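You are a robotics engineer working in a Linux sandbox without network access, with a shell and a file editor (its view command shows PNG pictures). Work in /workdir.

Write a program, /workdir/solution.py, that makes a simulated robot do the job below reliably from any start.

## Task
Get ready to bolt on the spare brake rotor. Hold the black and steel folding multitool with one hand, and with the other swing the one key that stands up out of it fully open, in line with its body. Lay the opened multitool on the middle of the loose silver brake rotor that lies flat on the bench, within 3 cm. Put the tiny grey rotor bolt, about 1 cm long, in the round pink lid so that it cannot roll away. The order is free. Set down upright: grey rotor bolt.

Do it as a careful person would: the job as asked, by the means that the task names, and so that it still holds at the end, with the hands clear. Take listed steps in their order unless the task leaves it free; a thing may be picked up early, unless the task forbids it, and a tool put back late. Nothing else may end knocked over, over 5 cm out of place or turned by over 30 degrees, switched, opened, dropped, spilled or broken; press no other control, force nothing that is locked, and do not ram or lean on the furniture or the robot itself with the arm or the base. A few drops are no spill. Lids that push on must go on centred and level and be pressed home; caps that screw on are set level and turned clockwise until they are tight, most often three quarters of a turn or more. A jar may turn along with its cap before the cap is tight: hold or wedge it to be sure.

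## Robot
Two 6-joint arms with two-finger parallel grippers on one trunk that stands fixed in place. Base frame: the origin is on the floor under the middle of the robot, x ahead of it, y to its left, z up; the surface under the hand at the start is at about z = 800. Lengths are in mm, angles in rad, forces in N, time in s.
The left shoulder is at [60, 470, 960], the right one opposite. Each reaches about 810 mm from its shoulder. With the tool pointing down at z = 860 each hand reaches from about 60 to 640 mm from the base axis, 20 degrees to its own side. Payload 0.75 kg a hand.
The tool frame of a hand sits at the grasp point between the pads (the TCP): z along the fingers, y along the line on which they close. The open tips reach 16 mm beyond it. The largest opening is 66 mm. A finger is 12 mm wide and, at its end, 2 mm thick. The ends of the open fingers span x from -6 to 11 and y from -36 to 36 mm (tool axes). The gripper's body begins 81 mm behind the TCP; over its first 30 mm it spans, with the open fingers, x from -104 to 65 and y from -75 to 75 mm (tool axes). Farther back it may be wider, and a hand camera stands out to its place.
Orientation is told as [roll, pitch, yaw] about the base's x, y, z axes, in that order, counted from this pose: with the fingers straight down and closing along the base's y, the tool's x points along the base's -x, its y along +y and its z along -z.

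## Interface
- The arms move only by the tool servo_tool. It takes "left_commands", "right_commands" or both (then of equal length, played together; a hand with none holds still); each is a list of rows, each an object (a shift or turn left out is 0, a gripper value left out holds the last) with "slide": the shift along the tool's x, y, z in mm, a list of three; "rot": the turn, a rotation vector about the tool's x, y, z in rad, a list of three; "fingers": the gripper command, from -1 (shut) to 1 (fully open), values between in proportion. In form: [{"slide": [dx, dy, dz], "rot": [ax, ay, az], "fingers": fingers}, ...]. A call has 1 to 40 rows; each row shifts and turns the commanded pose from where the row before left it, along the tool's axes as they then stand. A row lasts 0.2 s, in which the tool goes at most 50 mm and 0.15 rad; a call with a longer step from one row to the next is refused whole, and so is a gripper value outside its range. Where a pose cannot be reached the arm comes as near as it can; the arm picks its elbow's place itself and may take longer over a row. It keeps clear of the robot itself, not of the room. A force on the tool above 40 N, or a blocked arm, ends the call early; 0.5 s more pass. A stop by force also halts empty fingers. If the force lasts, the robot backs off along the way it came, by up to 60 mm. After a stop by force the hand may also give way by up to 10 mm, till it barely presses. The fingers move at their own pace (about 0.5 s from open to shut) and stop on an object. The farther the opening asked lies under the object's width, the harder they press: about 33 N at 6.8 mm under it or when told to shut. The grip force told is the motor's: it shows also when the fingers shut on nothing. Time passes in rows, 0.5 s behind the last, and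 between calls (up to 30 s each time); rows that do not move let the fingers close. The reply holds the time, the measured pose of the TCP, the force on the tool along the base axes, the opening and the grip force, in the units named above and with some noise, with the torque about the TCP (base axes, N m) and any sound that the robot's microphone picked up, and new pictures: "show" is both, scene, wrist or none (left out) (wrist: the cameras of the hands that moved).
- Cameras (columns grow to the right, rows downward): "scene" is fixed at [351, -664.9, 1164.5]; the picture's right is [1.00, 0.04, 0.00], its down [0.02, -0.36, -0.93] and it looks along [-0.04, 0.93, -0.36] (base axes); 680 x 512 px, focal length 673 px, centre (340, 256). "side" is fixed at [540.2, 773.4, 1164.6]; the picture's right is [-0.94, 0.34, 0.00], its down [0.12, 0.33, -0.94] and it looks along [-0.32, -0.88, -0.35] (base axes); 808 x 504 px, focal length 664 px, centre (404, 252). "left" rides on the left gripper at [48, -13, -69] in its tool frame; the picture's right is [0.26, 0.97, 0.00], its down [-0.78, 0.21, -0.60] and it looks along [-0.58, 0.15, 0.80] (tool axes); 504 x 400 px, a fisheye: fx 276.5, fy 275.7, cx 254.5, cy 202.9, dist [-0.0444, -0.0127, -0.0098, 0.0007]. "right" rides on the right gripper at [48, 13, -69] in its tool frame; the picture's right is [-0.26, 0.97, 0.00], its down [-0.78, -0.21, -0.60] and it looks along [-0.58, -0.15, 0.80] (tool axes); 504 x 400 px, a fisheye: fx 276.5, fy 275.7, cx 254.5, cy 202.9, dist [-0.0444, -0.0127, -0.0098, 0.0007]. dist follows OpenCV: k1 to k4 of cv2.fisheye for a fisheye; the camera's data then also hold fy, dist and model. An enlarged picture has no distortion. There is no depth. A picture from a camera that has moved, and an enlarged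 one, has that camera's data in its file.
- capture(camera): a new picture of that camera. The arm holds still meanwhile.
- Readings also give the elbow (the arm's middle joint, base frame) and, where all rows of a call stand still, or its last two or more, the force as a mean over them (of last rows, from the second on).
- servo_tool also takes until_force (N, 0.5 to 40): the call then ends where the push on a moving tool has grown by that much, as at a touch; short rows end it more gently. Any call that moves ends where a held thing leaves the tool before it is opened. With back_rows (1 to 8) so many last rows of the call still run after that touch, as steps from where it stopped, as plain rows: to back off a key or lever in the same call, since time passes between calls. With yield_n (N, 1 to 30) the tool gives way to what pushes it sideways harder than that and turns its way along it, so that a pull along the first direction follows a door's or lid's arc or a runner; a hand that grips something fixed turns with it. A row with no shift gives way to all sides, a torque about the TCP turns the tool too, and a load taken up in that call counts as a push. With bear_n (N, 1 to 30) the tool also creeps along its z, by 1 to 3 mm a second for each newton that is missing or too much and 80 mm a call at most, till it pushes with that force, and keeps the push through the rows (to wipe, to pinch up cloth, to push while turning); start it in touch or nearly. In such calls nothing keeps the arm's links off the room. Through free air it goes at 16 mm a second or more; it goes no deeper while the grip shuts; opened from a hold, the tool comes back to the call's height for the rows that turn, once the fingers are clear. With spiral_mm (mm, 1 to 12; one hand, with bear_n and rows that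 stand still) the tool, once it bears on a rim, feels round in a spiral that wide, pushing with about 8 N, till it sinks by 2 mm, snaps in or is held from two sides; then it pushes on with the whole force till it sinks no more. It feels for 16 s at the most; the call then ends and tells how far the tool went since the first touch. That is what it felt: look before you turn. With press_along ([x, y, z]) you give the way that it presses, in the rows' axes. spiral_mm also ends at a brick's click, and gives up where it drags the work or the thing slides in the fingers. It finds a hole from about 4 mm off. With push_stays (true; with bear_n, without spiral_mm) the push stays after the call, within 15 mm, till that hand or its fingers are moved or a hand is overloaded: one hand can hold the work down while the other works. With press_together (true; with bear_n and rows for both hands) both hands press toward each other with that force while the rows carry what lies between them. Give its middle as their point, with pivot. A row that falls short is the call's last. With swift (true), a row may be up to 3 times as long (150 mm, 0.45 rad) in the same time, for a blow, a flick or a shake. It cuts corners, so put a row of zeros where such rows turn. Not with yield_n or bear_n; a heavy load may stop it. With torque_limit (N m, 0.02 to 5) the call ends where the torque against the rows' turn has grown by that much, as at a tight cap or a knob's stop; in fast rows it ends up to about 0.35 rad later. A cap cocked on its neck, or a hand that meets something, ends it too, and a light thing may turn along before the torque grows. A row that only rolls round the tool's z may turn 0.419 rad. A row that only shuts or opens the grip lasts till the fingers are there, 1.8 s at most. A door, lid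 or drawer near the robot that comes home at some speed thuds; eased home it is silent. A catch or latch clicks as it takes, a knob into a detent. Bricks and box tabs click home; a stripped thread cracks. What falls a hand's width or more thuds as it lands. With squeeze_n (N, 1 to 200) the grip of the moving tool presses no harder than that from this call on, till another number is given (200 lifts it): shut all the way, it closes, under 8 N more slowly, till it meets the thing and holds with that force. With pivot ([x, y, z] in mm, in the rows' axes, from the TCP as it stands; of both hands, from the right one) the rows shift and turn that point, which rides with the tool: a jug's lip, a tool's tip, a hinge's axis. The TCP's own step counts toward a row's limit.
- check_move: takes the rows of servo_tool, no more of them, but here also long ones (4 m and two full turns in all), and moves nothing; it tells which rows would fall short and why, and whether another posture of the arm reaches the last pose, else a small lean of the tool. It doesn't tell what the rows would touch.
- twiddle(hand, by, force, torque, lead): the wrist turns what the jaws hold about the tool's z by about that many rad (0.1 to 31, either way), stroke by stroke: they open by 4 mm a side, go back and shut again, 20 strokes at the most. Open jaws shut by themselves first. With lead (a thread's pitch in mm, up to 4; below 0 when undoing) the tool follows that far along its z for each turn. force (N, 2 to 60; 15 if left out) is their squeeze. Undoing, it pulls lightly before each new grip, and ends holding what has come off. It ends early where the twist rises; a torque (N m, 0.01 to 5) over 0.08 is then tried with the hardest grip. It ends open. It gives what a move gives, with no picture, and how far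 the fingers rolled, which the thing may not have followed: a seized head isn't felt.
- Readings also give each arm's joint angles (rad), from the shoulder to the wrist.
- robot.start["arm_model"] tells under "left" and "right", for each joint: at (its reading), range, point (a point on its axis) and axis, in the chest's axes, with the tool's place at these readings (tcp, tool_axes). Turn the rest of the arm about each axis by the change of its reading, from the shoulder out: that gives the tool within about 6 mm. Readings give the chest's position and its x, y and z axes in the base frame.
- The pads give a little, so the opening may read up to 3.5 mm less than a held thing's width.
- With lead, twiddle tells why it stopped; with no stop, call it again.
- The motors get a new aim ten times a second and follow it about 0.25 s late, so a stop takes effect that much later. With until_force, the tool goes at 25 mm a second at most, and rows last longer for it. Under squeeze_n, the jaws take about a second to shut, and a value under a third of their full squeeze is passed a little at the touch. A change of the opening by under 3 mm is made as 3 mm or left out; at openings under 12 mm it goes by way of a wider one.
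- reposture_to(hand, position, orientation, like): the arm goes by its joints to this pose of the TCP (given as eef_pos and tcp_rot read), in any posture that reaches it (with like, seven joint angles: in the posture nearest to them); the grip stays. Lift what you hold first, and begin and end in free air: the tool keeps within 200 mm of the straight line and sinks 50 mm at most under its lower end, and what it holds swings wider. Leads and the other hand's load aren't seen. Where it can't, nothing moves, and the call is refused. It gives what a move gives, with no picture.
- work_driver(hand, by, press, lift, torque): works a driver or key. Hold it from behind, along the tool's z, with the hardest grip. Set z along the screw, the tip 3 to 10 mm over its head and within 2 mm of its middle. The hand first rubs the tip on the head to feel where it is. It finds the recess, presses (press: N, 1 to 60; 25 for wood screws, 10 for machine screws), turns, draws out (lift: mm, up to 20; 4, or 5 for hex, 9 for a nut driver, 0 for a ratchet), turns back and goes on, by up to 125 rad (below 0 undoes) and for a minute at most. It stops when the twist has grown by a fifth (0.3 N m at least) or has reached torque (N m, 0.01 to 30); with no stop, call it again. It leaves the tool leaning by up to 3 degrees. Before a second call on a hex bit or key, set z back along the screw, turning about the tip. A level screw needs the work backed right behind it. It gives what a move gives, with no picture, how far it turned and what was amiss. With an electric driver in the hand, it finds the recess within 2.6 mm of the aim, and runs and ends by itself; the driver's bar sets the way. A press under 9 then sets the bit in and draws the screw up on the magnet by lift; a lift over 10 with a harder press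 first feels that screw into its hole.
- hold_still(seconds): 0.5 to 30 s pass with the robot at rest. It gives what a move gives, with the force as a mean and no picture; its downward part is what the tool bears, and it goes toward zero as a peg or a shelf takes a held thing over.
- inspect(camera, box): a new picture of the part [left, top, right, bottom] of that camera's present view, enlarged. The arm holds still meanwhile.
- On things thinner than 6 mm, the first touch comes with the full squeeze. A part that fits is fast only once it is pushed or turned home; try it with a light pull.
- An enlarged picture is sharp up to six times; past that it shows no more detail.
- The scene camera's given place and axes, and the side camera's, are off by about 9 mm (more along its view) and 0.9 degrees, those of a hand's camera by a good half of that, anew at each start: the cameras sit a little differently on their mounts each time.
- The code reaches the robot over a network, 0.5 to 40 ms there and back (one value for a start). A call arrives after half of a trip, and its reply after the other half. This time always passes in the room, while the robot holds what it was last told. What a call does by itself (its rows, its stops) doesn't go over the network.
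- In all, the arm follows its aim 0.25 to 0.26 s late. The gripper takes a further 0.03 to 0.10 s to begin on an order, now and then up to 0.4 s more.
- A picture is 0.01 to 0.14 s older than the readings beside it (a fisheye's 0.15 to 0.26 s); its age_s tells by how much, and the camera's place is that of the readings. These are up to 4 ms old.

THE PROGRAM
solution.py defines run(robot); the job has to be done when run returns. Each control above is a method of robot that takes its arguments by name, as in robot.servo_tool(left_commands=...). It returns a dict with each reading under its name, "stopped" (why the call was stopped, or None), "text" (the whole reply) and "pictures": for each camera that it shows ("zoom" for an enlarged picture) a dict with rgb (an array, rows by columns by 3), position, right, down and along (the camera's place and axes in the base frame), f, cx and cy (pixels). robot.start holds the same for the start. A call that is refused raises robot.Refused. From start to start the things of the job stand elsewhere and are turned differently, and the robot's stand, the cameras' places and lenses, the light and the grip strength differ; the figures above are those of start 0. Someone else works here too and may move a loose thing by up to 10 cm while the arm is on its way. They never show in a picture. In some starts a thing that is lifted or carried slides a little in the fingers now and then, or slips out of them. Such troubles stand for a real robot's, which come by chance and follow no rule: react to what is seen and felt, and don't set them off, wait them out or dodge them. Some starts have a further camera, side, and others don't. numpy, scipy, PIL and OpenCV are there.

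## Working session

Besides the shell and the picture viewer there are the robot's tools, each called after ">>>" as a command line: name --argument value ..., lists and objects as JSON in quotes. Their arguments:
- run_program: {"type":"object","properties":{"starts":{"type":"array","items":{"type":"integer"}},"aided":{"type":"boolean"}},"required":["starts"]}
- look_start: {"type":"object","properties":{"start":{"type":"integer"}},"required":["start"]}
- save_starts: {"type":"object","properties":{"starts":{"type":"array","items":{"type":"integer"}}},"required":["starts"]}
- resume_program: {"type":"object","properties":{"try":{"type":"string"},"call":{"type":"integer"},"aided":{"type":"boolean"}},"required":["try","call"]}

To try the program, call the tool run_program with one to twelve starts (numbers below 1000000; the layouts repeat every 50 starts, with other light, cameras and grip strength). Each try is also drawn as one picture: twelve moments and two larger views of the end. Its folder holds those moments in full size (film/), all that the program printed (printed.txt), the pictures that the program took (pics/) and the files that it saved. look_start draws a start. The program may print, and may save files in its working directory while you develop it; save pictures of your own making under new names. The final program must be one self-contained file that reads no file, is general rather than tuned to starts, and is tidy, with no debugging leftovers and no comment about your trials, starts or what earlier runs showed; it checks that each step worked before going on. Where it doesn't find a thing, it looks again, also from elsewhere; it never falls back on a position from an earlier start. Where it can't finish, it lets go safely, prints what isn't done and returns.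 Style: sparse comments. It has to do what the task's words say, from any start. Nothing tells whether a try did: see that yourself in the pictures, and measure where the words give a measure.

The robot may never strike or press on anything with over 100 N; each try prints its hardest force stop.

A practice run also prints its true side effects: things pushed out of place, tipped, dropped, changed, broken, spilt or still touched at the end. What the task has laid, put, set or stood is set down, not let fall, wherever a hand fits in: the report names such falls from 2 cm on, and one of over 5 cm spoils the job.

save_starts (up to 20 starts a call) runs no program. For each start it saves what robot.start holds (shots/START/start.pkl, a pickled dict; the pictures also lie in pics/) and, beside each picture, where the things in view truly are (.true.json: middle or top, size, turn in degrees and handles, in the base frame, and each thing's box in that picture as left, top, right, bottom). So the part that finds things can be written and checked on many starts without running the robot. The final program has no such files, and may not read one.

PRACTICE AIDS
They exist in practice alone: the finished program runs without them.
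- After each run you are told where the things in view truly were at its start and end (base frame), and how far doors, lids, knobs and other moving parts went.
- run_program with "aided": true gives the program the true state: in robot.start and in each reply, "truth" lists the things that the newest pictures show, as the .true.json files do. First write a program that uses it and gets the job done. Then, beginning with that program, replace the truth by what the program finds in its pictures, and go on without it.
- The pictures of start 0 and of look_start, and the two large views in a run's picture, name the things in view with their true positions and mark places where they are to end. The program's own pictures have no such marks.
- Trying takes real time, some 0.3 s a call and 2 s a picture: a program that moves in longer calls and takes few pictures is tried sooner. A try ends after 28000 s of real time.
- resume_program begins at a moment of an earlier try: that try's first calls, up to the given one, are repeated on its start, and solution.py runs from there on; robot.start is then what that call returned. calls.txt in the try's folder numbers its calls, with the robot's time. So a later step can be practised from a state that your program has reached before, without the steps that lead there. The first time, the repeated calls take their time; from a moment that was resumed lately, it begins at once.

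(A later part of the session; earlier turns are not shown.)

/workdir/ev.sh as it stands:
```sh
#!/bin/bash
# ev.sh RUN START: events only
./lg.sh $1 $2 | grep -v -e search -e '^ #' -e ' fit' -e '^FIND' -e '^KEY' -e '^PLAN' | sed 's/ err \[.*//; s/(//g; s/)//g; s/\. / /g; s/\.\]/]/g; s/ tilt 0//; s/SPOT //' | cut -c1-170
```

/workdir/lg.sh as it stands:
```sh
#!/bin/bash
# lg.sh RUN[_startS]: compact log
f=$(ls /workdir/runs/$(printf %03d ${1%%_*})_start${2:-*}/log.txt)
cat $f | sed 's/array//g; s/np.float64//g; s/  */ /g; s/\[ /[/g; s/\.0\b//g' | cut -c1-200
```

>>> run_program --starts '[36,37,38,41,42,43,44,46,35,40,3,13]' --aided true

```text
start 36: the program ran to its end; ended at 346 s after 227 calls; force stops 0; side effects: none; picture: runs/029_start36/film.png
truly, at the start (base frame, mm): folding multitool middle [532.0, -66.0, 807.0], turned -90.0 degrees; star key middle [540.0, -92.0, 821.0], turned to 70.0 degrees (shut 0.0, open 180.0); slotted brake rotor middle [377.0, 248.0, 801.0], turned -177.0 degrees; spare bolt middle [417.0, -168.0, 805.0], turned 163.0 degrees; pink lid top [323.0, 18.0, 802.0], turned 70.0 degrees; pink tub lid middle [323.0, 18.0, 806.0], turned 70.0 degrees; four millimetre key middle [524.0, -51.0, 807.0], turned to -0.0 degrees (shut 0.0, open 180.0); five millimetre key middle [535.0, -54.0, 807.0], turned to -0.0 degrees (shut 0.0, open 180.0); thinnest hex key middle [545.0, -45.0, 807.0], turned to -0.0 degrees (shut 0.0, open 180.0); three millimetre key middle [518.0, -85.0, 807.0], turned to -0.0 degrees (shut 0.0, open 180.0); cross-head key middle [529.0, -84.0, 807.0], turned to -0.0 degrees (shut 0.0, open 180.0)
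truly, at the end (base frame, mm): folding multitool middle [380.0, 256.0, 809.0], turned -94.0 degrees; star key middle [385.0, 210.0, 809.0], turned to 180.0 degrees (shut 0.0, open 180.0); slotted brake rotor middle [377.0, 248.0, 801.0], turned -177.0 degrees; spare bolt middle [315.0, 1.0, 807.0], turned -175.0 degrees; pink lid top [324.0, 19.0, 802.0], turned 70.0 degrees; four millimetre key middle [373.0, 272.0, 809.0], turned to -0.0 degrees (shut 0.0, open 180.0); five millimetre key middle [384.0, 269.0, 809.0], turned to -0.0 degrees (shut 0.0, open 180.0); thinnest hex key middle [395.0, 277.0, 809.0], turned to -0.0 degrees (shut 0.0, open 180.0); three millimetre key middle [365.0, 238.0, 809.0], turned to -0.0 degrees (shut 0.0, open 180.0); cross-head key middle [376.0, 239.0, 809.0], turned to -0.0 degrees (shut 0.0, open 180.0); pink rag middle [624.0, -374.0, 816.0], its own corners [[625.0, -224.0, 803.0], [603.0, -474.0, 803.0], [605.0, -517.0, 806.0], [737.0, -309.0, 808.0]], 38% lying open; grey shop towel middle [379.0, -750.0, 806.0], its own corners [[238.0, -599.0, 805.0], [252.0, -896.0, 803.0], [507.0, -901.0, 807.0], [518.0, -603.0, 803.0]], 89% lying open; pink tub lid middle [324.0, 19.0, 806.0], turned 70.0 degrees
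truly, parts that move: star key turns from 0 (shut) to 180 (open) degrees: 70 at the start, 70 to 180 on the way, 180 at the end; four millimetre key turns from 0 (shut) to 180 (open) degrees: -0 at the start, -0 to -0 on the way, -0 at the end; five millimetre key turns from 0 (shut) to 180 (open) degrees: -0 at the start, -0 to -0 on the way, -0 at the end; thinnest hex key turns from 0 (shut) to 180 (open) degrees: -0 at the start, -0 to -0 on the way, -0 at the end; three millimetre key turns from 0 (shut) to 180 (open) degrees: -0 at the start, -0 to -0 on the way, -0 at the end; cross-head key turns from 0 (shut) to 180 (open) degrees: -0 at the start, -0 to -0 on the way, -0 at the end; pliers handle turns from 0 (shut) to 32 (open) degrees: 0 at the start, 0 to 0 on the way, 0 at the end

start 37: the program ran to its end; ended at 341 s after 231 calls; force stops 0; side effects: none; picture: runs/029_start37/film.png
truly, at the start (base frame, mm): folding multitool middle [534.0, -76.0, 807.0], turned -90.0 degrees; star key middle [542.0, -102.0, 821.0], turned to 70.0 degrees (shut 0.0, open 180.0); slotted brake rotor middle [326.0, 130.0, 801.0], turned 84.0 degrees; spare bolt middle [363.0, -259.0, 805.0], turned -103.0 degrees; pink lid top [334.0, -126.0, 802.0], turned -99.0 degrees; pink tub lid middle [334.0, -126.0, 806.0], turned -99.0 degrees; four millimetre key middle [526.0, -61.0, 807.0], turned to -0.0 degrees (shut 0.0, open 180.0); five millimetre key middle [537.0, -63.0, 807.0], turned to -0.0 degrees (shut 0.0, open 180.0); three millimetre key middle [521.0, -95.0, 807.0], turned to -0.0 degrees (shut 0.0, open 180.0); thinnest hex key middle [547.0, -54.0, 807.0], turned to -0.0 degrees (shut 0.0, open 180.0); cross-head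 key middle [531.0, -94.0, 807.0], turned to -0.0 degrees (shut 0.0, open 180.0); pink rag middle [624.0, -424.0, 816.0], its own corners [[625.0, -273.0, 803.0], [603.0, -524.0, 803.0], [606.0, -567.0, 806.0], [737.0, -358.0, 808.0]], 38% lying open; chalk stub middle [683.0, -555.0, 805.0], turned -78.0 degrees; combination pliers middle [761.0, -357.0, 805.0], turned -173.0 degrees; pliers handle middle [758.0, -375.0, 805.0], turned to 0.0 degrees (shut 0.0, open 32.0)
truly, at the end (base frame, mm): folding multitool middle [329.0, 134.0, 809.0], turned -102.0 degrees; star key middle [327.0, 88.0, 809.0], turned to 180.0 degrees (shut 0.0, open 180.0); slotted brake rotor middle [326.0, 130.0, 801.0], turned 85.0 degrees; spare bolt middle [322.0, -142.0, 807.0], turned -116.0 degrees; pink lid top [334.0, -126.0, 802.0], turned -99.0 degrees; four millimetre key middle [324.0, 151.0, 809.0], turned to -0.0 degrees (shut 0.0, open 180.0); thinnest hex key middle [346.0, 153.0, 809.0], turned to -0.0 degrees (shut 0.0, open 180.0); five millimetre key middle [334.0, 146.0, 809.0], turned to -0.0 degrees (shut 0.0, open 180.0); three millimetre key middle [312.0, 118.0, 809.0], turned to -0.0 degrees (shut 0.0, open 180.0); cross-head key middle [323.0, 118.0, 809.0], turned to -0.0 degrees (shut 0.0, open 180.0); pink tub lid middle [334.0, -126.0, 806.0], turned -99.0 degrees; pink rag middle [624.0, -424.0, 816.0], its own corners [[625.0, -273.0, 803.0], [603.0, -524.0, 803.0], [606.0, -567.0, 806.0], [737.0, -358.0, 808.0]], 38% lying open; green star driver middle [380.0, 829.0, 806.0], turned -90.0 degrees
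truly, parts that move: star key turns from 0 (shut) to 180 (open) degrees: 70 at the start, 70 to 180 on the way, 180 at the end; four millimetre key turns from 0 (shut) to 180 (open) degrees: -0 at the start, -0 to -0 on the way, -0 at the end; five millimetre key turns from 0 (shut) to 180 (open) degrees: -0 at the start, -0 to -0 on the way, -0 at the end; three millimetre key turns from 0 (shut) to 180 (open) degrees: -0 at the start, -0 to -0 on the way, -0 at the end; thinnest hex key turns from 0 (shut) to 180 (open) degrees: -0 at the start, -0 to -0 on the way, -0 at the end; cross-head key turns from 0 (shut) to 180 (open) degrees: -0 at the start, -0 to -0 on the way, -0 at the end; pliers handle turns from 0 (shut) to 32 (open) degrees: 0 at the start, 0 to 0 on the way, 0 at the end

start 38: the program ran to its end; ended at 352 s after 234 calls; force stops 0; side effects: none; picture: runs/029_start38/film.png
truly, at the start (base frame, mm): folding multitool middle [477.0, 65.0, 807.0], turned -90.0 degrees; star key middle [485.0, 39.0, 821.0], turned to 70.0 degrees (shut 0.0, open 180.0); slotted brake rotor middle [309.0, 247.0, 801.0], turned -157.0 degrees; spare bolt middle [468.0, -109.0, 805.0], turned 30.0 degrees; pink lid top [310.0, -132.0, 802.0], turned -80.0 degrees; four millimetre key middle [469.0, 80.0, 807.0], turned to -0.0 degrees (shut 0.0, open 180.0); five millimetre key middle [480.0, 78.0, 807.0], turned to -0.0 degrees (shut 0.0, open 180.0); thinnest hex key middle [490.0, 87.0, 807.0], turned to -0.0 degrees (shut 0.0, open 180.0); three millimetre key middle [464.0, 46.0, 807.0], turned to -0.0 degrees (shut 0.0, open 180.0); cross-head key middle [474.0, 47.0, 807.0], turned to -0.0 degrees (shut 0.0, open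 180.0); pink tub lid middle [310.0, -132.0, 806.0], turned -80.0 degrees
truly, at the end (base frame, mm): folding multitool middle [311.0, 255.0, 809.0], turned -91.0 degrees; star key middle [318.0, 209.0, 809.0], turned to 180.0 degrees (shut 0.0, open 180.0); slotted brake rotor middle [309.0, 247.0, 801.0], turned -157.0 degrees; spare bolt middle [296.0, -146.0, 807.0], turned -4.0 degrees; pink lid top [311.0, -131.0, 802.0], turned -80.0 degrees; four millimetre key middle [304.0, 271.0, 809.0], turned to -0.0 degrees (shut 0.0, open 180.0); thinnest hex key middle [325.0, 276.0, 809.0], turned to -0.0 degrees (shut 0.0, open 180.0); five millimetre key middle [314.0, 268.0, 809.0], turned to -0.0 degrees (shut 0.0, open 180.0); three millimetre key middle [297.0, 236.0, 809.0], turned to -0.0 degrees (shut 0.0, open 180.0); cross-head key middle [308.0, 238.0, 809.0], turned to -0.0 degrees (shut 0.0, open 180.0); pink tub lid middle [311.0, -131.0, 806.0], turned -80.0 degrees; pink rag middle [624.0, -424.0, 816.0], its own corners [[625.0, -273.0, 803.0], [603.0, -524.0, 803.0], [606.0, -567.0, 806.0], [737.0, -358.0, 808.0]], 38% lying open; green star driver middle [380.0, 829.0, 806.0], turned -90.0 degrees
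truly, parts that move: star key turns from 0 (shut) to 180 (open) degrees: 70 at the start, 70 to 180 on the way, 180 at the end; four millimetre key turns from 0 (shut) to 180 (open) degrees: -0 at the start, -0 to -0 on the way, -0 at the end; five millimetre key turns from 0 (shut) to 180 (open) degrees: -0 at the start, -0 to -0 on the way, -0 at the end; thinnest hex key turns from 0 (shut) to 180 (open) degrees: -0 at the start, -0 to -0 on the way, -0 at the end; three millimetre key turns from 0 (shut) to 180 (open) degrees: -0 at the start, -0 to -0 on the way, -0 at the end; cross-head key turns from 0 (shut) to 180 (open) degrees: -0 at the start, -0 to -0 on the way, -0 at the end; pliers handle turns from 0 (shut) to 32 (open) degrees: 0 at the start, 0 to 0 on the way, 0 at the end

start 41: the program ran to its end; ended at 333 s after 222 calls; force stops 0; side effects: none; picture: runs/029_start41/film.png
truly, at the start (base frame, mm): folding multitool middle [536.0, -59.0, 807.0], turned -90.0 degrees; star key middle [544.0, -85.0, 821.0], turned to 70.0 degrees (shut 0.0, open 180.0); slotted brake rotor middle [391.0, 223.0, 801.0], turned 65.0 degrees; spare bolt middle [482.0, -285.0, 805.0], turned -93.0 degrees; pink lid top [364.0, -144.0, 802.0], turned 98.0 degrees; pink tub lid middle [364.0, -144.0, 806.0], turned 98.0 degrees; four millimetre key middle [528.0, -44.0, 807.0], turned to -0.0 degrees (shut 0.0, open 180.0); five millimetre key middle [539.0, -47.0, 807.0], turned to -0.0 degrees (shut 0.0, open 180.0); thinnest hex key middle [549.0, -38.0, 807.0], turned to -0.0 degrees (shut 0.0, open 180.0); three millimetre key middle [522.0, -78.0, 807.0], turned to -0.0 degrees (shut 0.0, open 180.0); cross-head key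 middle [533.0, -77.0, 807.0], turned to -0.0 degrees (shut 0.0, open 180.0); pink rag middle [674.0, -374.0, 816.0], its own corners [[675.0, -224.0, 803.0], [653.0, -474.0, 803.0], [655.0, -517.0, 806.0], [787.0, -309.0, 808.0]], 38% lying open
truly, at the end (base frame, mm): folding multitool middle [394.0, 231.0, 809.0], turned -95.0 degrees; star key middle [398.0, 185.0, 809.0], turned to 180.0 degrees (shut 0.0, open 180.0); slotted brake rotor middle [391.0, 223.0, 801.0], turned 65.0 degrees; spare bolt middle [350.0, -159.0, 807.0], turned -69.0 degrees; pink lid top [364.0, -144.0, 802.0], turned 98.0 degrees; four millimetre key middle [387.0, 247.0, 809.0], turned to -0.0 degrees (shut 0.0, open 180.0); five millimetre key middle [398.0, 243.0, 809.0], turned to -0.0 degrees (shut 0.0, open 180.0); thinnest hex key middle [409.0, 251.0, 809.0], turned to -0.0 degrees (shut 0.0, open 180.0); three millimetre key middle [379.0, 213.0, 809.0], turned to -0.0 degrees (shut 0.0, open 180.0); cross-head key middle [389.0, 214.0, 809.0], turned to -0.0 degrees (shut 0.0, open 180.0); pink tub lid middle [364.0, -144.0, 806.0], turned 98.0 degrees; grey shop towel middle [429.0, -750.0, 806.0], its own corners [[288.0, -599.0, 805.0], [302.0, -896.0, 803.0], [557.0, -901.0, 807.0], [568.0, -603.0, 803.0]], 89% lying open; pink rag middle [674.0, -374.0, 816.0], its own corners [[675.0, -224.0, 803.0], [653.0, -474.0, 803.0], [655.0, -517.0, 806.0], [787.0, -309.0, 808.0]], 38% lying open
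truly, parts that move: star key turns from 0 (shut) to 180 (open) degrees: 70 at the start, 70 to 180 on the way, 180 at the end; four millimetre key turns from 0 (shut) to 180 (open) degrees: -0 at the start, -0 to -0 on the way, -0 at the end; five millimetre key turns from 0 (shut) to 180 (open) degrees: -0 at the start, -0 to -0 on the way, -0 at the end; thinnest hex key turns from 0 (shut) to 180 (open) degrees: -0 at the start, -0 to -0 on the way, -0 at the end; three millimetre key turns from 0 (shut) to 180 (open) degrees: -0 at the start, -0 to -0 on the way, -0 at the end; cross-head key turns from 0 (shut) to 180 (open) degrees: -0 at the start, -0 to -0 on the way, -0 at the end; pliers handle turns from 0 (shut) to 32 (open) degrees: 0 at the start, 0 to 0 on the way, 0 at the end

start 42: the program ran to its end; ended at 329 s after 220 calls; force stops 0; side effects: none; picture: runs/029_start42/film.png
truly, at the start (base frame, mm): folding multitool middle [565.0, -50.0, 807.0], turned -90.0 degrees; star key middle [573.0, -76.0, 821.0], turned to 70.0 degrees (shut 0.0, open 180.0); slotted brake rotor middle [521.0, 231.0, 801.0], turned 170.0 degrees; spare bolt middle [494.0, -260.0, 805.0], turned 149.0 degrees; pink lid top [377.0, -110.0, 802.0], turned -70.0 degrees; pink tub lid middle [377.0, -110.0, 806.0], turned -70.0 degrees; four millimetre key middle [557.0, -35.0, 807.0], turned to -0.0 degrees (shut 0.0, open 180.0); five millimetre key middle [568.0, -38.0, 807.0], turned to -0.0 degrees (shut 0.0, open 180.0); three millimetre key middle [551.0, -69.0, 807.0], turned to -0.0 degrees (shut 0.0, open 180.0); thinnest hex key middle [578.0, -29.0, 807.0], turned to -0.0 degrees (shut 0.0, open 180.0); cross-head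 key middle [562.0, -68.0, 807.0], turned to -0.0 degrees (shut 0.0, open 180.0); pink rag middle [674.0, -424.0, 816.0], its own corners [[675.0, -274.0, 803.0], [653.0, -524.0, 803.0], [655.0, -567.0, 806.0], [787.0, -359.0, 808.0]], 38% lying open
truly, at the end (base frame, mm): folding multitool middle [523.0, 236.0, 809.0], turned -89.0 degrees; star key middle [532.0, 190.0, 809.0], turned to 180.0 degrees (shut 0.0, open 180.0); slotted brake rotor middle [521.0, 231.0, 801.0], turned 170.0 degrees; spare bolt middle [364.0, -125.0, 807.0], turned 172.0 degrees; pink lid top [377.0, -109.0, 802.0], turned -70.0 degrees; four millimetre key middle [515.0, 251.0, 809.0], turned to -0.0 degrees (shut 0.0, open 180.0); five millimetre key middle [526.0, 248.0, 809.0], turned to -0.0 degrees (shut 0.0, open 180.0); thinnest hex key middle [536.0, 258.0, 809.0], turned to -0.0 degrees (shut 0.0, open 180.0); three millimetre key middle [510.0, 216.0, 809.0], turned to -0.0 degrees (shut 0.0, open 180.0); cross-head key middle [521.0, 218.0, 809.0], turned to -0.0 degrees (shut 0.0, open 180.0); pink tub lid middle [377.0, -109.0, 806.0], turned -70.0 degrees; pink rag middle [674.0, -424.0, 816.0], its own corners [[675.0, -274.0, 803.0], [653.0, -524.0, 803.0], [655.0, -567.0, 806.0], [787.0, -359.0, 808.0]], 38% lying open; green star driver middle [430.0, 829.0, 806.0], turned -90.0 degrees
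truly, parts that move: star key turns from 0 (shut) to 180 (open) degrees: 70 at the start, 70 to 180 on the way, 180 at the end; four millimetre key turns from 0 (shut) to 180 (open) degrees: -0 at the start, -0 to -0 on the way, -0 at the end; five millimetre key turns from 0 (shut) to 180 (open) degrees: -0 at the start, -0 to -0 on the way, -0 at the end; three millimetre key turns from 0 (shut) to 180 (open) degrees: -0 at the start, -0 to -0 on the way, -0 at the end; thinnest hex key turns from 0 (shut) to 180 (open) degrees: -0 at the start, -0 to -0 on the way, -0 at the end; cross-head key turns from 0 (shut) to 180 (open) degrees: -0 at the start, -0 to -0 on the way, -0 at the end; pliers handle turns from 0 (shut) to 32 (open) degrees: 0 at the start, 0 to 0 on the way, 0 at the end

start 43: the program ran to its end; ended at 341 s after 226 calls; force stops 0; side effects: none; picture: runs/029_start43/film.png
truly, at the start (base frame, mm): folding multitool middle [558.0, 34.0, 807.0], turned -90.0 degrees; star key middle [566.0, 8.0, 821.0], turned to 70.0 degrees (shut 0.0, open 180.0); slotted brake rotor middle [362.0, 120.0, 801.0], turned -19.0 degrees; spare bolt middle [536.0, -183.0, 805.0], turned -51.0 degrees; pink lid top [367.0, -212.0, 802.0], turned -84.0 degrees; pink tub lid middle [367.0, -212.0, 806.0], turned -84.0 degrees; four millimetre key middle [550.0, 49.0, 807.0], turned to -0.0 degrees (shut 0.0, open 180.0); three millimetre key middle [545.0, 15.0, 807.0], turned to -0.0 degrees (shut 0.0, open 180.0); five millimetre key middle [561.0, 47.0, 807.0], turned to -0.0 degrees (shut 0.0, open 180.0); thinnest hex key middle [571.0, 56.0, 807.0], turned to -0.0 degrees (shut 0.0, open 180.0); cross-head key middle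 [555.0, 16.0, 807.0], turned to -0.0 degrees (shut 0.0, open 180.0)
truly, at the end (base frame, mm): folding multitool middle [365.0, 127.0, 809.0], turned -99.0 degrees; star key middle [366.0, 80.0, 809.0], turned to 180.0 degrees (shut 0.0, open 180.0); slotted brake rotor middle [362.0, 120.0, 801.0], turned -19.0 degrees; spare bolt middle [352.0, -226.0, 807.0], turned -80.0 degrees; pink lid top [367.0, -212.0, 802.0], turned -84.0 degrees; pink tub lid middle [367.0, -212.0, 806.0], turned -84.0 degrees; four millimetre key middle [360.0, 143.0, 809.0], turned to -0.0 degrees (shut 0.0, open 180.0); thinnest hex key middle [382.0, 146.0, 809.0], turned to -0.0 degrees (shut 0.0, open 180.0); five millimetre key middle [370.0, 139.0, 809.0], turned to -0.0 degrees (shut 0.0, open 180.0); three millimetre key middle [349.0, 110.0, 809.0], turned to -0.0 degrees (shut 0.0, open 180.0); cross-head key middle [360.0, 110.0, 809.0], turned to -0.0 degrees (shut 0.0, open 180.0); green star driver middle [430.0, 779.0, 806.0], turned -90.0 degrees; pink rag middle [674.0, -474.0, 816.0], its own corners [[675.0, -323.0, 803.0], [653.0, -574.0, 803.0], [656.0, -617.0, 806.0], [787.0, -408.0, 808.0]], 38% lying open
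truly, parts that move: star key turns from 0 (shut) to 180 (open) degrees: 70 at the start, 70 to 180 on the way, 180 at the end; four millimetre key turns from 0 (shut) to 180 (open) degrees: -0 at the start, -0 to -0 on the way, -0 at the end; three millimetre key turns from 0 (shut) to 180 (open) degrees: -0 at the start, -0 to -0 on the way, -0 at the end; five millimetre key turns from 0 (shut) to 180 (open) degrees: -0 at the start, -0 to -0 on the way, -0 at the end; thinnest hex key turns from 0 (shut) to 180 (open) degrees: -0 at the start, -0 to -0 on the way, -0 at the end; cross-head key turns from 0 (shut) to 180 (open) degrees: -0 at the start, -0 to -0 on the way, -0 at the end; pliers handle turns from 0 (shut) to 32 (open) degrees: 0 at the start, 0 to 0 on the way, 0 at the end

start 44: the program ran to its end; ended at 280 s after 188 calls; force stops 0; side effects: none; picture: runs/029_start44/film.png
truly, at the start (base frame, mm): folding multitool middle [487.0, -59.0, 807.0], turned -90.0 degrees; star key middle [495.0, -85.0, 821.0], turned to 70.0 degrees (shut 0.0, open 180.0); slotted brake rotor middle [369.0, 255.0, 801.0], turned -112.0 degrees; spare bolt middle [362.0, -337.0, 805.0], turned 125.0 degrees; pink lid top [318.0, -156.0, 802.0], turned 18.0 degrees; four millimetre key middle [479.0, -44.0, 807.0], turned to -0.0 degrees (shut 0.0, open 180.0); five millimetre key middle [490.0, -46.0, 807.0], turned to -0.0 degrees (shut 0.0, open 180.0); thinnest hex key middle [500.0, -37.0, 807.0], turned to -0.0 degrees (shut 0.0, open 180.0); three millimetre key middle [473.0, -78.0, 807.0], turned to -0.0 degrees (shut 0.0, open 180.0); cross-head key middle [484.0, -77.0, 807.0], turned to -0.0 degrees (shut 0.0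, open 180.0); pink tub lid middle [318.0, -156.0, 806.0], turned 18.0 degrees; pink rag middle [624.0, -474.0, 816.0], its own corners [[625.0, -324.0, 803.0], [603.0, -574.0, 803.0], [605.0, -617.0, 806.0], [737.0, -409.0, 808.0]], 38% lying open; combination pliers middle [761.0, -407.0, 805.0], turned -173.0 degrees; pliers handle middle [757.0, -425.0, 805.0], turned to 0.0 degrees (shut 0.0, open 32.0)
truly, at the end (base frame, mm): folding multitool middle [371.0, 262.0, 809.0], turned -92.0 degrees; star key middle [378.0, 216.0, 809.0], turned to 180.0 degrees (shut 0.0, open 180.0); slotted brake rotor middle [369.0, 255.0, 801.0], turned -112.0 degrees; spare bolt middle [305.0, -172.0, 807.0], turned 153.0 degrees; pink lid top [318.0, -156.0, 802.0], turned 18.0 degrees; four millimetre key middle [363.0, 277.0, 809.0], turned to -0.0 degrees (shut 0.0, open 180.0); five millimetre key middle [374.0, 274.0, 809.0], turned to -0.0 degrees (shut 0.0, open 180.0); thinnest hex key middle [385.0, 283.0, 809.0], turned to -0.0 degrees (shut 0.0, open 180.0); cross-head key middle [368.0, 244.0, 809.0], turned to -0.0 degrees (shut 0.0, open 180.0); pink tub lid middle [318.0, -156.0, 806.0], turned 18.0 degrees; green star driver middle [380.0, 779.0, 806.0], turned -90.0 degrees; pink rag middle [624.0, -474.0, 816.0], its own corners [[625.0, -324.0, 803.0], [603.0, -574.0, 803.0], [605.0, -617.0, 806.0], [737.0, -409.0, 808.0]], 38% lying open
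truly, parts that move: star key turns from 0 (shut) to 180 (open) degrees: 70 at the start, 70 to 180 on the way, 180 at the end; four millimetre key turns from 0 (shut) to 180 (open) degrees: -0 at the start, -0 to -0 on the way, -0 at the end; five millimetre key turns from 0 (shut) to 180 (open) degrees: -0 at the start, -0 to -0 on the way, -0 at the end; thinnest hex key turns from 0 (shut) to 180 (open) degrees: -0 at the start, -0 to -0 on the way, -0 at the end; three millimetre key turns from 0 (shut) to 180 (open) degrees: -0 at the start, -0 to -0 on the way, -0 at the end; cross-head key turns from 0 (shut) to 180 (open) degrees: -0 at the start, -0 to -0 on the way, -0 at the end; pliers handle turns from 0 (shut) to 32 (open) degrees: 0 at the start, 0 to 0 on the way, 0 at the end

start 46: the program ran to its end; ended at 337 s after 222 calls; force stops 0; side effects: none; picture: runs/029_start46/film.png
truly, at the start (base frame, mm): folding multitool middle [546.0, -124.0, 807.0], turned -90.0 degrees; star key middle [554.0, -150.0, 821.0], turned to 70.0 degrees (shut 0.0, open 180.0); slotted brake rotor middle [353.0, 298.0, 801.0], turned -121.0 degrees; spare bolt middle [379.0, -217.0, 805.0], turned 97.0 degrees; pink lid top [320.0, -56.0, 802.0], turned 86.0 degrees; pink tub lid middle [320.0, -56.0, 806.0], turned 86.0 degrees; three millimetre key middle [532.0, -143.0, 807.0], turned to -0.0 degrees (shut 0.0, open 180.0); cross-head key middle [543.0, -142.0, 807.0], turned to -0.0 degrees (shut 0.0, open 180.0); four millimetre key middle [538.0, -109.0, 807.0], turned to -0.0 degrees (shut 0.0, open 180.0); five millimetre key middle [549.0, -112.0, 807.0], turned to -0.0 degrees (shut 0.0, open 180.0); thinnest hex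 key middle [559.0, -103.0, 807.0], turned to -0.0 degrees (shut 0.0, open 180.0)
truly, at the end (base frame, mm): folding multitool middle [355.0, 307.0, 809.0], turned -90.0 degrees; star key middle [363.0, 261.0, 809.0], turned to 180.0 degrees (shut 0.0, open 180.0); slotted brake rotor middle [353.0, 298.0, 801.0], turned -121.0 degrees; spare bolt middle [309.0, -75.0, 807.0], turned 116.0 degrees; pink lid top [320.0, -56.0, 802.0], turned 86.0 degrees; four millimetre key middle [347.0, 322.0, 809.0], turned to -0.0 degrees (shut 0.0, open 180.0); five millimetre key middle [357.0, 320.0, 809.0], turned to -0.0 degrees (shut 0.0, open 180.0); thinnest hex key middle [368.0, 329.0, 809.0], turned to -0.0 degrees (shut 0.0, open 180.0); three millimetre key middle [341.0, 288.0, 809.0], turned to -0.0 degrees (shut 0.0, open 180.0); cross-head key middle [352.0, 289.0, 809.0], turned to -0.0 degrees (shut 0.0, open 180.0); pink rag middle [624.0, -424.0, 816.0], its own corners [[625.0, -274.0, 803.0], [603.0, -524.0, 803.0], [605.0, -567.0, 806.0], [737.0, -359.0, 808.0]], 38% lying open; pink tub lid middle [320.0, -56.0, 806.0], turned 86.0 degrees; green star driver middle [380.0, 829.0, 806.0], turned -90.0 degrees
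truly, parts that move: star key turns from 0 (shut) to 180 (open) degrees: 70 at the start, 70 to 180 on the way, 180 at the end; three millimetre key turns from 0 (shut) to 180 (open) degrees: -0 at the start, -0 to -0 on the way, -0 at the end; cross-head key turns from 0 (shut) to 180 (open) degrees: -0 at the start, -0 to -0 on the way, -0 at the end; four millimetre key turns from 0 (shut) to 180 (open) degrees: -0 at the start, -0 to -0 on the way, -0 at the end; five millimetre key turns from 0 (shut) to 180 (open) degrees: -0 at the start, -0 to -0 on the way, -0 at the end; thinnest hex key turns from 0 (shut) to 180 (open) degrees: -0 at the start, -0 to -0 on the way, -0 at the end; pliers handle turns from 0 (shut) to 32 (open) degrees: 0 at the start, 0 to 0 on the way, 0 at the end

start 35: the program ran to its end; ended at 391 s after 265 calls; force stops 0; side effects: spare bolt tipped; picture: runs/029_start35/film.png
truly, at the start (base frame, mm): folding multitool middle [510.0, 168.0, 807.0], turned -90.0 degrees; star key middle [518.0, 142.0, 821.0], turned to 70.0 degrees (shut 0.0, open 180.0); slotted brake rotor middle [349.0, 277.0, 801.0], turned 84.0 degrees; spare bolt middle [462.0, -259.0, 805.0], turned 96.0 degrees; pink lid top [352.0, 78.0, 802.0], turned 91.0 degrees; four millimetre key middle [502.0, 183.0, 807.0], turned to -0.0 degrees (shut 0.0, open 180.0); five millimetre key middle [513.0, 181.0, 807.0], turned to -0.0 degrees (shut 0.0, open 180.0); three millimetre key middle [497.0, 149.0, 807.0], turned to -0.0 degrees (shut 0.0, open 180.0); thinnest hex key middle [523.0, 190.0, 807.0], turned to -0.0 degrees (shut 0.0, open 180.0); cross-head key middle [507.0, 150.0, 807.0], turned to -0.0 degrees (shut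 0.0, open 180.0); pink tub lid middle [352.0, 78.0, 806.0], turned 91.0 degrees
truly, at the end (base frame, mm): folding multitool middle [510.0, 168.0, 807.0], turned -90.0 degrees; star key middle [518.0, 142.0, 821.0], turned to 70.0 degrees (shut 0.0, open 180.0); slotted brake rotor middle [349.0, 277.0, 801.0], turned 84.0 degrees; spare bolt middle [349.0, 50.0, 805.0], turned -124.0 degrees; pink lid top [353.0, 74.0, 802.0], turned 91.0 degrees; pink tub lid middle [353.0, 74.0, 806.0], turned 91.0 degrees; three millimetre key middle [497.0, 149.0, 807.0], turned to -0.0 degrees (shut 0.0, open 180.0); cross-head key middle [507.0, 150.0, 807.0], turned to -0.0 degrees (shut 0.0, open 180.0); four millimetre key middle [502.0, 183.0, 807.0], turned to -0.0 degrees (shut 0.0, open 180.0); five millimetre key middle [513.0, 181.0, 807.0], turned to -0.0 degrees (shut 0.0, open 180.0); thinnest hex key middle [523.0, 190.0, 807.0], turned to -0.0 degrees (shut 0.0, open 180.0)
truly, parts that move: star key turns from 0 (shut) to 180 (open) degrees: 70 at the start, 70 to 70 on the way, 70 at the end; four millimetre key turns from 0 (shut) to 180 (open) degrees: -0 at the start, -0 to -0 on the way, -0 at the end; five millimetre key turns from 0 (shut) to 180 (open) degrees: -0 at the start, -0 to -0 on the way, -0 at the end; three millimetre key turns from 0 (shut) to 180 (open) degrees: -0 at the start, -0 to -0 on the way, -0 at the end; thinnest hex key turns from 0 (shut) to 180 (open) degrees: -0 at the start, -0 to -0 on the way, -0 at the end; cross-head key turns from 0 (shut) to 180 (open) degrees: -0 at the start, -0 to -0 on the way, -0 at the end; pliers handle turns from 0 (shut) to 32 (open) degrees: 0 at the start, 0 to 0 on the way, 0 at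 the end
gave up

start 40: the program ran to its end; ended at 246 s after 171 calls; force stops 10, the hardest at 40 N; side effects: spare bolt tipped; picture: runs/029_start40/film.png
truly, at the start (base frame, mm): folding multitool middle [572.0, 18.0, 807.0], turned -90.0 degrees; star key middle [580.0, -8.0, 821.0], turned to 70.0 degrees (shut 0.0, open 180.0); slotted brake rotor middle [407.0, 257.0, 801.0], turned 130.0 degrees; spare bolt middle [597.0, -89.0, 805.0], turned 166.0 degrees; pink lid top [405.0, -30.0, 802.0], turned 8.0 degrees; pink tub lid middle [405.0, -30.0, 806.0], turned 8.0 degrees; four millimetre key middle [564.0, 33.0, 807.0], turned to -0.0 degrees (shut 0.0, open 180.0); three millimetre key middle [559.0, -1.0, 807.0], turned to -0.0 degrees (shut 0.0, open 180.0); five millimetre key middle [575.0, 31.0, 807.0], turned to -0.0 degrees (shut 0.0, open 180.0); cross-head key middle [569.0, 0.0, 807.0], turned to -0.0 degrees (shut 0.0, open 180.0); thinnest hex key middle [585.0, 40.0, 807.0], turned to -0.0 degrees (shut 0.0, open 180.0)
truly, at the end (base frame, mm): folding multitool middle [572.0, 18.0, 807.0], turned -90.0 degrees; star key middle [580.0, -8.0, 821.0], turned to 70.0 degrees (shut 0.0, open 180.0); slotted brake rotor middle [407.0, 257.0, 801.0], turned 130.0 degrees; spare bolt middle [692.0, -74.0, 803.0], turned 131.0 degrees; pink lid top [405.0, -30.0, 802.0], turned 8.0 degrees; cross-head key middle [569.0, 0.0, 807.0], turned to -0.0 degrees (shut 0.0, open 180.0); three millimetre key middle [559.0, -1.0, 807.0], turned to -0.0 degrees (shut 0.0, open 180.0); thinnest hex key middle [585.0, 40.0, 807.0], turned to -0.0 degrees (shut 0.0, open 180.0); five millimetre key middle [575.0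, 31.0, 807.0], turned to -0.0 degrees (shut 0.0, open 180.0); four millimetre key middle [564.0, 33.0, 807.0], turned to -0.0 degrees (shut 0.0, open 180.0); cable adjuster middle [869.0, -201.0, 804.0], turned 132.0 degrees; pink tub lid middle [405.0, -30.0, 806.0], turned 8.0 degrees; combination pliers middle [811.0, -357.0, 805.0], turned -173.0 degrees; pliers handle middle [808.0, -375.0, 805.0], turned to 0.0 degrees (shut 0.0, open 32.0); pink rag middle [674.0, -424.0, 816.0], its own corners [[675.0, -273.0, 803.0], [653.0, -524.0, 803.0], [656.0, -567.0, 806.0], [787.0, -358.0, 808.0]], 38% lying open; long cap bolt middle [836.0, -398.0, 803.0], turned -167.0 degrees
truly, parts that move: star key turns from 0 (shut) to 180 (open) degrees: 70 at the start, 70 to 70 on the way, 70 at the end; four millimetre key turns from 0 (shut) to 180 (open) degrees: -0 at the start, -0 to -0 on the way, -0 at the end; three millimetre key turns from 0 (shut) to 180 (open) degrees: -0 at the start, -0 to -0 on the way, -0 at the end; five millimetre key turns from 0 (shut) to 180 (open) degrees: -0 at the start, -0 to -0 on the way, -0 at the end; cross-head key turns from 0 (shut) to 180 (open) degrees: -0 at the start, -0 to -0 on the way, -0 at the end; thinnest hex key turns from 0 (shut) to 180 (open) degrees: -0 at the start, -0 to -0 on the way, -0 at the end; pliers handle turns from 0 (shut) to 32 (open) degrees: 0 at the start, 0 to 0 on the way, 0 at the end
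gave up

start 3: the program ran to its end; ended at 341 s after 228 calls; force stops 0; side effects: none; picture: runs/029_start3/film.png
truly, at the start (base frame, mm): folding multitool middle [494.0, -88.0, 807.0], turned -90.0 degrees; star key middle [502.0, -114.0, 821.0], turned to 70.0 degrees (shut 0.0, open 180.0); slotted brake rotor middle [368.0, 246.0, 801.0], turned 33.0 degrees; spare bolt middle [517.0, -155.0, 805.0], turned -79.0 degrees; pink lid top [317.0, -81.0, 802.0], turned -163.0 degrees; pink tub lid middle [317.0, -81.0, 806.0], turned -163.0 degrees; three millimetre key middle [480.0, -107.0, 807.0], turned to -0.0 degrees (shut 0.0, open 180.0); cross-head key middle [491.0, -106.0, 807.0], turned to -0.0 degrees (shut 0.0, open 180.0); four millimetre key middle [486.0, -73.0, 807.0], turned to -0.0 degrees (shut 0.0, open 180.0); five millimetre key middle [497.0, -75.0, 807.0], turned to -0.0 degrees (shut 0.0, open 180.0); thinnest hex key middle [507.0, -66.0, 807.0], turned to -0.0 degrees (shut 0.0, open 180.0); pink rag middle [624.0, -374.0, 816.0], its own corners [[625.0, -224.0, 803.0], [603.0, -474.0, 803.0], [605.0, -517.0, 806.0], [737.0, -309.0, 808.0]], 38% lying open; combination pliers middle [761.0, -307.0, 805.0], turned -173.0 degrees
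truly, at the end (base frame, mm): folding multitool middle [370.0, 254.0, 809.0], turned -94.0 degrees; star key middle [375.0, 207.0, 809.0], turned to 180.0 degrees (shut 0.0, open 180.0); slotted brake rotor middle [368.0, 246.0, 801.0], turned 33.0 degrees; spare bolt middle [304.0, -98.0, 807.0], turned -101.0 degrees; pink lid top [317.0, -81.0, 802.0], turned -163.0 degrees; four millimetre key middle [362.0, 269.0, 809.0], turned to -0.0 degrees (shut 0.0, open 180.0); five millimetre key middle [373.0, 266.0, 809.0], turned to -0.0 degrees (shut 0.0, open 180.0); thinnest hex key middle [384.0, 274.0, 809.0], turned to -0.0 degrees (shut 0.0, open 180.0); three millimetre key middle [355.0, 235.0, 809.0], turned to -0.0 degrees (shut 0.0, open 180.0); cross-head key middle [366.0, 236.0, 809.0], turned to -0.0 degrees (shut 0.0, open 180.0); pink tub lid middle [317.0, -81.0, 806.0], turned -163.0 degrees; pink rag middle [624.0, -374.0, 816.0], its own corners [[625.0, -224.0, 803.0], [603.0, -474.0, 803.0], [605.0, -517.0, 806.0], [737.0, -309.0, 808.0]], 38% lying open; grey shop towel middle [379.0, -750.0, 806.0], its own corners [[238.0, -599.0, 805.0], [252.0, -896.0, 803.0], [507.0, -901.0, 807.0], [518.0, -603.0, 803.0]], 89% lying open
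truly, parts that move: star key turns from 0 (shut) to 180 (open) degrees: 70 at the start, 70 to 180 on the way, 180 at the end; three millimetre key turns from 0 (shut) to 180 (open) degrees: -0 at the start, -0 to -0 on the way, -0 at the end; cross-head key turns from 0 (shut) to 180 (open) degrees: -0 at the start, -0 to -0 on the way, -0 at the end; four millimetre key turns from 0 (shut) to 180 (open) degrees: -0 at the start, -0 to -0 on the way, -0 at the end; five millimetre key turns from 0 (shut) to 180 (open) degrees: -0 at the start, -0 to -0 on the way, -0 at the end; thinnest hex key turns from 0 (shut) to 180 (open) degrees: -0 at the start, -0 to -0 on the way, -0 at the end; pliers handle turns from 0 (shut) to 32 (open) degrees: 0 at the start, 0 to 0 on the way, 0 at the end

start 13: the program ran to its end; ended at 299 s after 200 calls; force stops 0; side effects: none; picture: runs/029_start13/film.png
truly, at the start (base frame, mm): folding multitool middle [455.0, 17.0, 807.0], turned -90.0 degrees; star key middle [463.0, -9.0, 821.0], turned to 70.0 degrees (shut 0.0, open 180.0); slotted brake rotor middle [426.0, 185.0, 801.0], turned -38.0 degrees; spare bolt middle [464.0, -95.0, 805.0], turned -66.0 degrees; pink lid top [316.0, -74.0, 802.0], turned -88.0 degrees; pink tub lid middle [316.0, -74.0, 806.0], turned -88.0 degrees; four millimetre key middle [447.0, 32.0, 807.0], turned to -0.0 degrees (shut 0.0, open 180.0); five millimetre key middle [458.0, 30.0, 807.0], turned to -0.0 degrees (shut 0.0, open 180.0); thinnest hex key middle [469.0, 39.0, 807.0], turned to -0.0 degrees (shut 0.0, open 180.0); three millimetre key middle [441.0, -2.0, 807.0], turned to -0.0 degrees (shut 0.0, open 180.0); cross-head key middle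 [452.0, -1.0, 807.0], turned to -0.0 degrees (shut 0.0, open 180.0)
truly, at the end (base frame, mm): folding multitool middle [427.0, 190.0, 809.0], turned -86.0 degrees; star key middle [438.0, 145.0, 809.0], turned to 180.0 degrees (shut 0.0, open 180.0); slotted brake rotor middle [426.0, 185.0, 801.0], turned -38.0 degrees; spare bolt middle [302.0, -94.0, 807.0], turned -52.0 degrees; pink lid top [316.0, -74.0, 802.0], turned -88.0 degrees; four millimetre key middle [418.0, 205.0, 809.0], turned to -0.0 degrees (shut 0.0, open 180.0); thinnest hex key middle [440.0, 213.0, 809.0], turned to -0.0 degrees (shut 0.0, open 180.0); five millimetre key middle [429.0, 203.0, 809.0], turned to -0.0 degrees (shut 0.0, open 180.0); three millimetre key middle [415.0, 170.0, 809.0], turned to -0.0 degrees (shut 0.0, open 180.0); cross-head key middle [426.0, 173.0, 809.0], turned to -0.0 degrees (shut 0.0, open 180.0); pink tub lid middle [316.0, -74.0, 806.0], turned -88.0 degrees; pink rag middle [624.0, -424.0, 816.0], its own corners [[625.0, -274.0, 803.0], [603.0, -524.0, 803.0], [605.0, -567.0, 806.0], [737.0, -359.0, 808.0]], 38% lying open; green star driver middle [380.0, 829.0, 806.0], turned -90.0 degrees
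truly, parts that move: star key turns from 0 (shut) to 180 (open) degrees: 70 at the start, 70 to 180 on the way, 180 at the end; four millimetre key turns from 0 (shut) to 180 (open) degrees: -0 at the start, -0 to -0 on the way, -0 at the end; five millimetre key turns from 0 (shut) to 180 (open) degrees: -0 at the start, -0 to -0 on the way, -0 at the end; thinnest hex key turns from 0 (shut) to 180 (open) degrees: -0 at the start, -0 to -0 on the way, -0 at the end; three millimetre key turns from 0 (shut) to 180 (open) degrees: -0 at the start, -0 to -0 on the way, -0 at the end; cross-head key turns from 0 (shut) to 180 (open) degrees: -0 at the start, -0 to -0 on the way, -0 at the end; pliers handle turns from 0 (shut) to 32 (open) degrees: 0 at the start, 0 to 0 on the way, 0 at the end
```

```bash
cd /workdir; grep -H -e TROUBLE runs/029_start*/log.txt | cut -c1-220; ./ev.sh 29 35 | cut -c1-150
```

```text
runs/029_start35/log.txt:TROUBLE the bolt is no longer where it was
runs/029_start35/log.txt:TROUBLE the bolt is no longer where it was
runs/029_start35/log.txt:TROUBLE the bolt is no longer where it was
runs/029_start35/log.txt:TROUBLE the bolt is no longer where it was
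runs/029_start35/log.txt:TROUBLE the bolt is no longer where it was
runs/029_start35/log.txt:TROUBLE the bolt is no longer where it was
runs/029_start35/log.txt:TROUBLE the bolt is no longer where it was
runs/029_start35/log.txt:TROUBLE the bolt is no longer where it was
runs/029_start40/log.txt:TROUBLE the bolt is no longer where it was
runs/029_start40/log.txt:TROUBLE the right arm stopped in row 3 (right hand): the force on the tool passed its limit at 40 N (the readings are from after the stop); the commanded pose is now the measured one
runs/029_start40/log.txt:TROUBLE the right arm stopped in row 3 (right hand): the force on the tool passed its limit at 40 N (the readings are from after the stop); the commanded pose is now the measured one
runs/029_start40/log.txt:TROUBLE the right arm fell short
runs/029_start40/log.txt:TROUBLE the right arm stopped in row 3 (right hand): the force on the tool passed its limit at 40 N (the readings are from after the stop); the commanded pose is now the measured one
runs/029_start40/log.txt:TROUBLE the right arm stopped in row 3 (right hand): the force on the tool passed its limit at 40 N (the readings are from after the stop); the commanded pose is now the measured one
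runs/029_start40/log.txt:TROUBLE the right arm stopped in row 3 (right hand): the force on the tool passed its limit at 40 N (the readings are from after the stop); the commanded pose is now the measured one
runs/029_start40/log.txt:TROUBLE the right arm stopped in row 3 (right hand): the force on the tool passed its limit at 40 N (the readings are from after the stop); the commanded pose is now the measured one
BOLT_STEP #2 t2
 TIPS right [0.85, 0.52, 0.54, 0.84, 0.84, 0.63, 0.54, 0.85, 0.84] [45 6.1 -84.9]
 right pink lid [350.1, 79.4, 800 ], 0, 0 true [352, 78, 806] yaw 91
 right pink lid [355.5, 75 , 800 ], -1, 0 true [352, 78, 806] yaw 91
 right pink lid [357.4, 75.9, 800 ], 0, 0 true [352, 78, 806] yaw 91
 right pink lid [356.7, 76.4, 800 ], 0, 0 true [352, 78, 806] yaw 91
 right pink lid [357.3, 76.3, 800 ], 0, 0 true [352, 78, 806] yaw 91
 right bolt [464 , -262.3, 808.6], 4, 0 true [462, -259, 805] yaw 96
 -> plan_bolt [-0.31, 0.44]
 right bolt [461.9, -264.3, 808.6], 9, 0 true [462, -259, 805] yaw 96
 -> plan_bolt [-0.31, 0.44]
 right bolt [462 , -264.9, 808.6], 13, 0 true [462, -259, 805] yaw 96
MOVED spare bolt [462, -259, 805] [394, -232, 803] 74
 right bolt None true [394, -232, 803] yaw -72 tilt 74
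TROUBLE the bolt is no longer where it was
RECOVER #29 t42
BOLT_STEP #35 t53
 right pink lid [355.6, 76.3, 800 ], 0, 0 true [352, 78, 806] yaw 91
 right bolt None true [394, -232, 803] yaw -72 tilt 74
 right bolt [393.7, -234.9, 804.7], -170, 74 true [394, -232, 803] yaw -72 tilt 74
 right bolt [393.7, -234.9, 804.7], -170, 74 true [394, -232, 803] yaw -72 tilt 74
 -> plan_bolt [0.18, 0.54]
 right bolt [391.2, -237.8, 804.7], -169, 74 true [394, -232, 803] yaw -72 tilt 74
 -> plan_bolt [0.19, 0.54]
 right bolt [391.6, -238.3, 804.7], -170, 74 true [394, -232, 803] yaw -72 tilt 74
 right bolt [389.7, -238.7, 804.7], -169, 74 true [394, -232, 803] yaw -72 tilt 74
FEEL_FLOOR #56 t76 [392.5 -238.2 802.5] 800
 right bolt [388.3, -238.8, 804.7], -159, 74 true [394, -232, 803] yaw -72 tilt 74
TAKE #69 t90 right bolt [388.3 -238.8 804.7] 
CARRY #70 t98 right [344.6 57.4 808.4]
 HELD v29 [0.52] change [1.5 0.5 -3.3] [6.3 0.9 0.2] [-0.2 0 1.4] at [345.3 57.2 826.6] 116 7.8 true [341, 60, 824] yaw -141 tilt 10
 right pink lid [352.7, 77 , 800 ], 0, 0 true [352, 78, 806] yaw 91
CARRY #75 t106 right [342.7 57.1 811.8]
 HELD v32 [0.68] change [0.4 0.3 -1.3] [3.7 0.5 0.1] [-0.2 0 1.4] at [343.2 57.2 830 ] 127 7.5 true [339, 60, 827] yaw -129 tilt 7
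 right pink lid [356.3, 72.9, 800 ], 0, 0 true [352, 78, 806] yaw 91
PUT_DOWN #79 t107 right [346.1 53.1 811.8]
MOVED spare bolt [339, 60, 827] [343, 58, 812] 7
MOVED spare bolt [343, 58, 812] [343, 56, 809] 7
MOVED spare bolt [343, 56, 809] [345, 58, 808] 16
MOVED spare bolt [345, 58, 808] [344, 60, 805] 74
 -> bolt_step None
BOLT_STEP #92 t123
 right pink lid [357.8, 75.8, 800 ], 0, 0 true [353, 76, 806] yaw 91
 right bolt [345.4, 60.6, 806.7], 127, 74 true [344, 60, 805] yaw -139 tilt 74
 -> plan_bolt [2.22, 0.66]
 right bolt [346.2, 59 , 806.7], 121, 74 true [344, 60, 805] yaw -139 tilt 74
 -> plan_bolt [2.11, 0.54]
 right bolt [346.5, 57.3, 806.7], 130, 74 true [344, 60, 805] yaw -139 tilt 74
 right bolt [347.5, 55.5, 806.7], 131, 74 true [344, 60, 805] yaw -139 tilt 74
FEEL_FLOOR #113 t151 [346.1 57.9 804.5] 802
MOVED pink tub lid [352, 78, 806] [353, 75, 806] 0
 right bolt [347.5, 55.3, 806.7], 131, 74 true [344, 59, 805] yaw -139 tilt 74
TAKE #132 t170 right bolt [347.5 55.3 806.7] 
CARRY #133 t178 right [348.7 56.4 805 ]
 HELD v46 [0.6] change [1.5 -0.3 1.1] [5.7 1.4 -0.7] [0.3 -0 -2.2] at [345.7 57.1 825.8] 10 73.9 true [341, 62, 825] yaw 101 tilt 73
 right pink lid [354.3, 71 , 800 ], 0, 0 true [353, 75, 806] yaw 91
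CARRY #138 t190 right [342.7 52.7 805 ]
 HELD v49 [0.5] change [1 0.2 0.2] [-3.3 8.3 1.6] [0.3 -0 -2.2] at [341.2 49.7 822.2] 147 73.9 true [338, 54, 821] yaw -123 tilt 74
 right pink lid [362.2, 63.8, 800 ], 0, 0 true [353, 75, 806] yaw 91
PUT_DOWN #142 t200 right [350.4 45.7 805 ]
MOVED spare bolt [338, 54, 821] [347, 49, 810] 74
MOVED spare bolt [347, 49, 810] [349, 50, 808] 74
MOVED spare bolt [349, 50, 808] [348, 50, 805] 74
 -> bolt_step None
BOLT_STEP #151 t213
 right pink lid [356.5, 73.3, 800 ], 0, 0 true [353, 74, 806] yaw 91
 right bolt [349.9, 50.5, 806.7], 135, 74 true [349, 50, 805] yaw -124 tilt 74
 -> plan_bolt [2.36, 0.66]
 right bolt [349.8, 47.9, 806.7], 144, 74 true [349, 50, 805] yaw -124 tilt 74
 -> plan_bolt [2.25, 0.66]
 right bolt None true [349, 50, 805] yaw -124 tilt 74
TROUBLE the bolt is no longer where it was
RECOVER #166 t230
BOLT_STEP #172 t244
 right pink lid [358.2, 73 , 800 ], 0, 0 true [353, 74, 806] yaw 91
 right bolt [350.5, 50.1, 806.7], 138, 74 true [349, 50, 805] yaw -124 tilt 74
 -> plan_bolt [2.14, 0.54]
 right bolt [350.5, 47.9, 806.7], 137, 74 true [349, 50, 805] yaw -124 tilt 74
 -> plan_bolt [2.12, 0.54]
 right bolt [351.5, 46.9, 806.7], 132, 74 true [349, 50, 805] yaw -124 tilt 74
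 right bolt None true [349, 50, 805] yaw -124 tilt 74
TROUBLE the bolt is no longer where it was
RECOVER #189 t263
BOLT_STEP #195 t276
 right pink lid [358.3, 73.8, 800 ], 0, 0 true [353, 74, 806] yaw 91
 right bolt [350.5, 50.1, 806.7], 140, 74 true [349, 50, 805] yaw -124 tilt 74
 -> plan_bolt [2.18, 0.54]
 right bolt None true [349, 50, 805] yaw -124 tilt 74
TROUBLE the bolt is no longer where it was
RECOVER #205 t290
BOLT_STEP #210 t301
 right pink lid [357.6, 72.7, 800 ], 0, 0 true [353, 74, 806] yaw 91
 right bolt [350.5, 50.7, 806.7], 141, 74 true [349, 50, 805] yaw -124 tilt 74
 -> plan_bolt [2.2, 0.54]
 right bolt None true [349, 50, 805] yaw -124 tilt 74
TROUBLE the bolt is no longer where it was
RECOVER #220 t315
BOLT_STEP #225 t326
 right pink lid [358.8, 74 , 800 ], 0, 0 true [353, 74, 806] yaw 91
 right bolt [350.6, 51.1, 806.7], 142, 74 true [349, 50, 805] yaw -124 tilt 74
 -> plan_bolt [2.21, 0.54]
 right bolt None true [349, 50, 805] yaw -124 tilt 74
TROUBLE the bolt is no longer where it was
RECOVER #235 t340
BOLT_STEP #240 t351
 right pink lid [358.9, 74.8, 800 ], 0, 0 true [353, 74, 806] yaw 91
 right bolt [351 , 51.2, 806.7], 140, 74 true [349, 50, 805] yaw -124 tilt 74
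 -> plan_bolt [2.18, 0.54]
 right bolt None true [349, 50, 805] yaw -124 tilt 74
TROUBLE the bolt is no longer where it was
RECOVER #250 t365
BOLT_STEP #255 t376
 right pink lid [357.2, 74 , 800 ], 0, 0 true [353, 74, 806] yaw 91
 right bolt [349.9, 51.2, 806.7], 141, 74 true [349, 50, 805] yaw -124 tilt 74
 -> plan_bolt [2.21, 0.54]
 right bolt None true [349, 50, 805] yaw -124 tilt 74
TROUBLE the bolt is no longer where it was
GIVING UP
```

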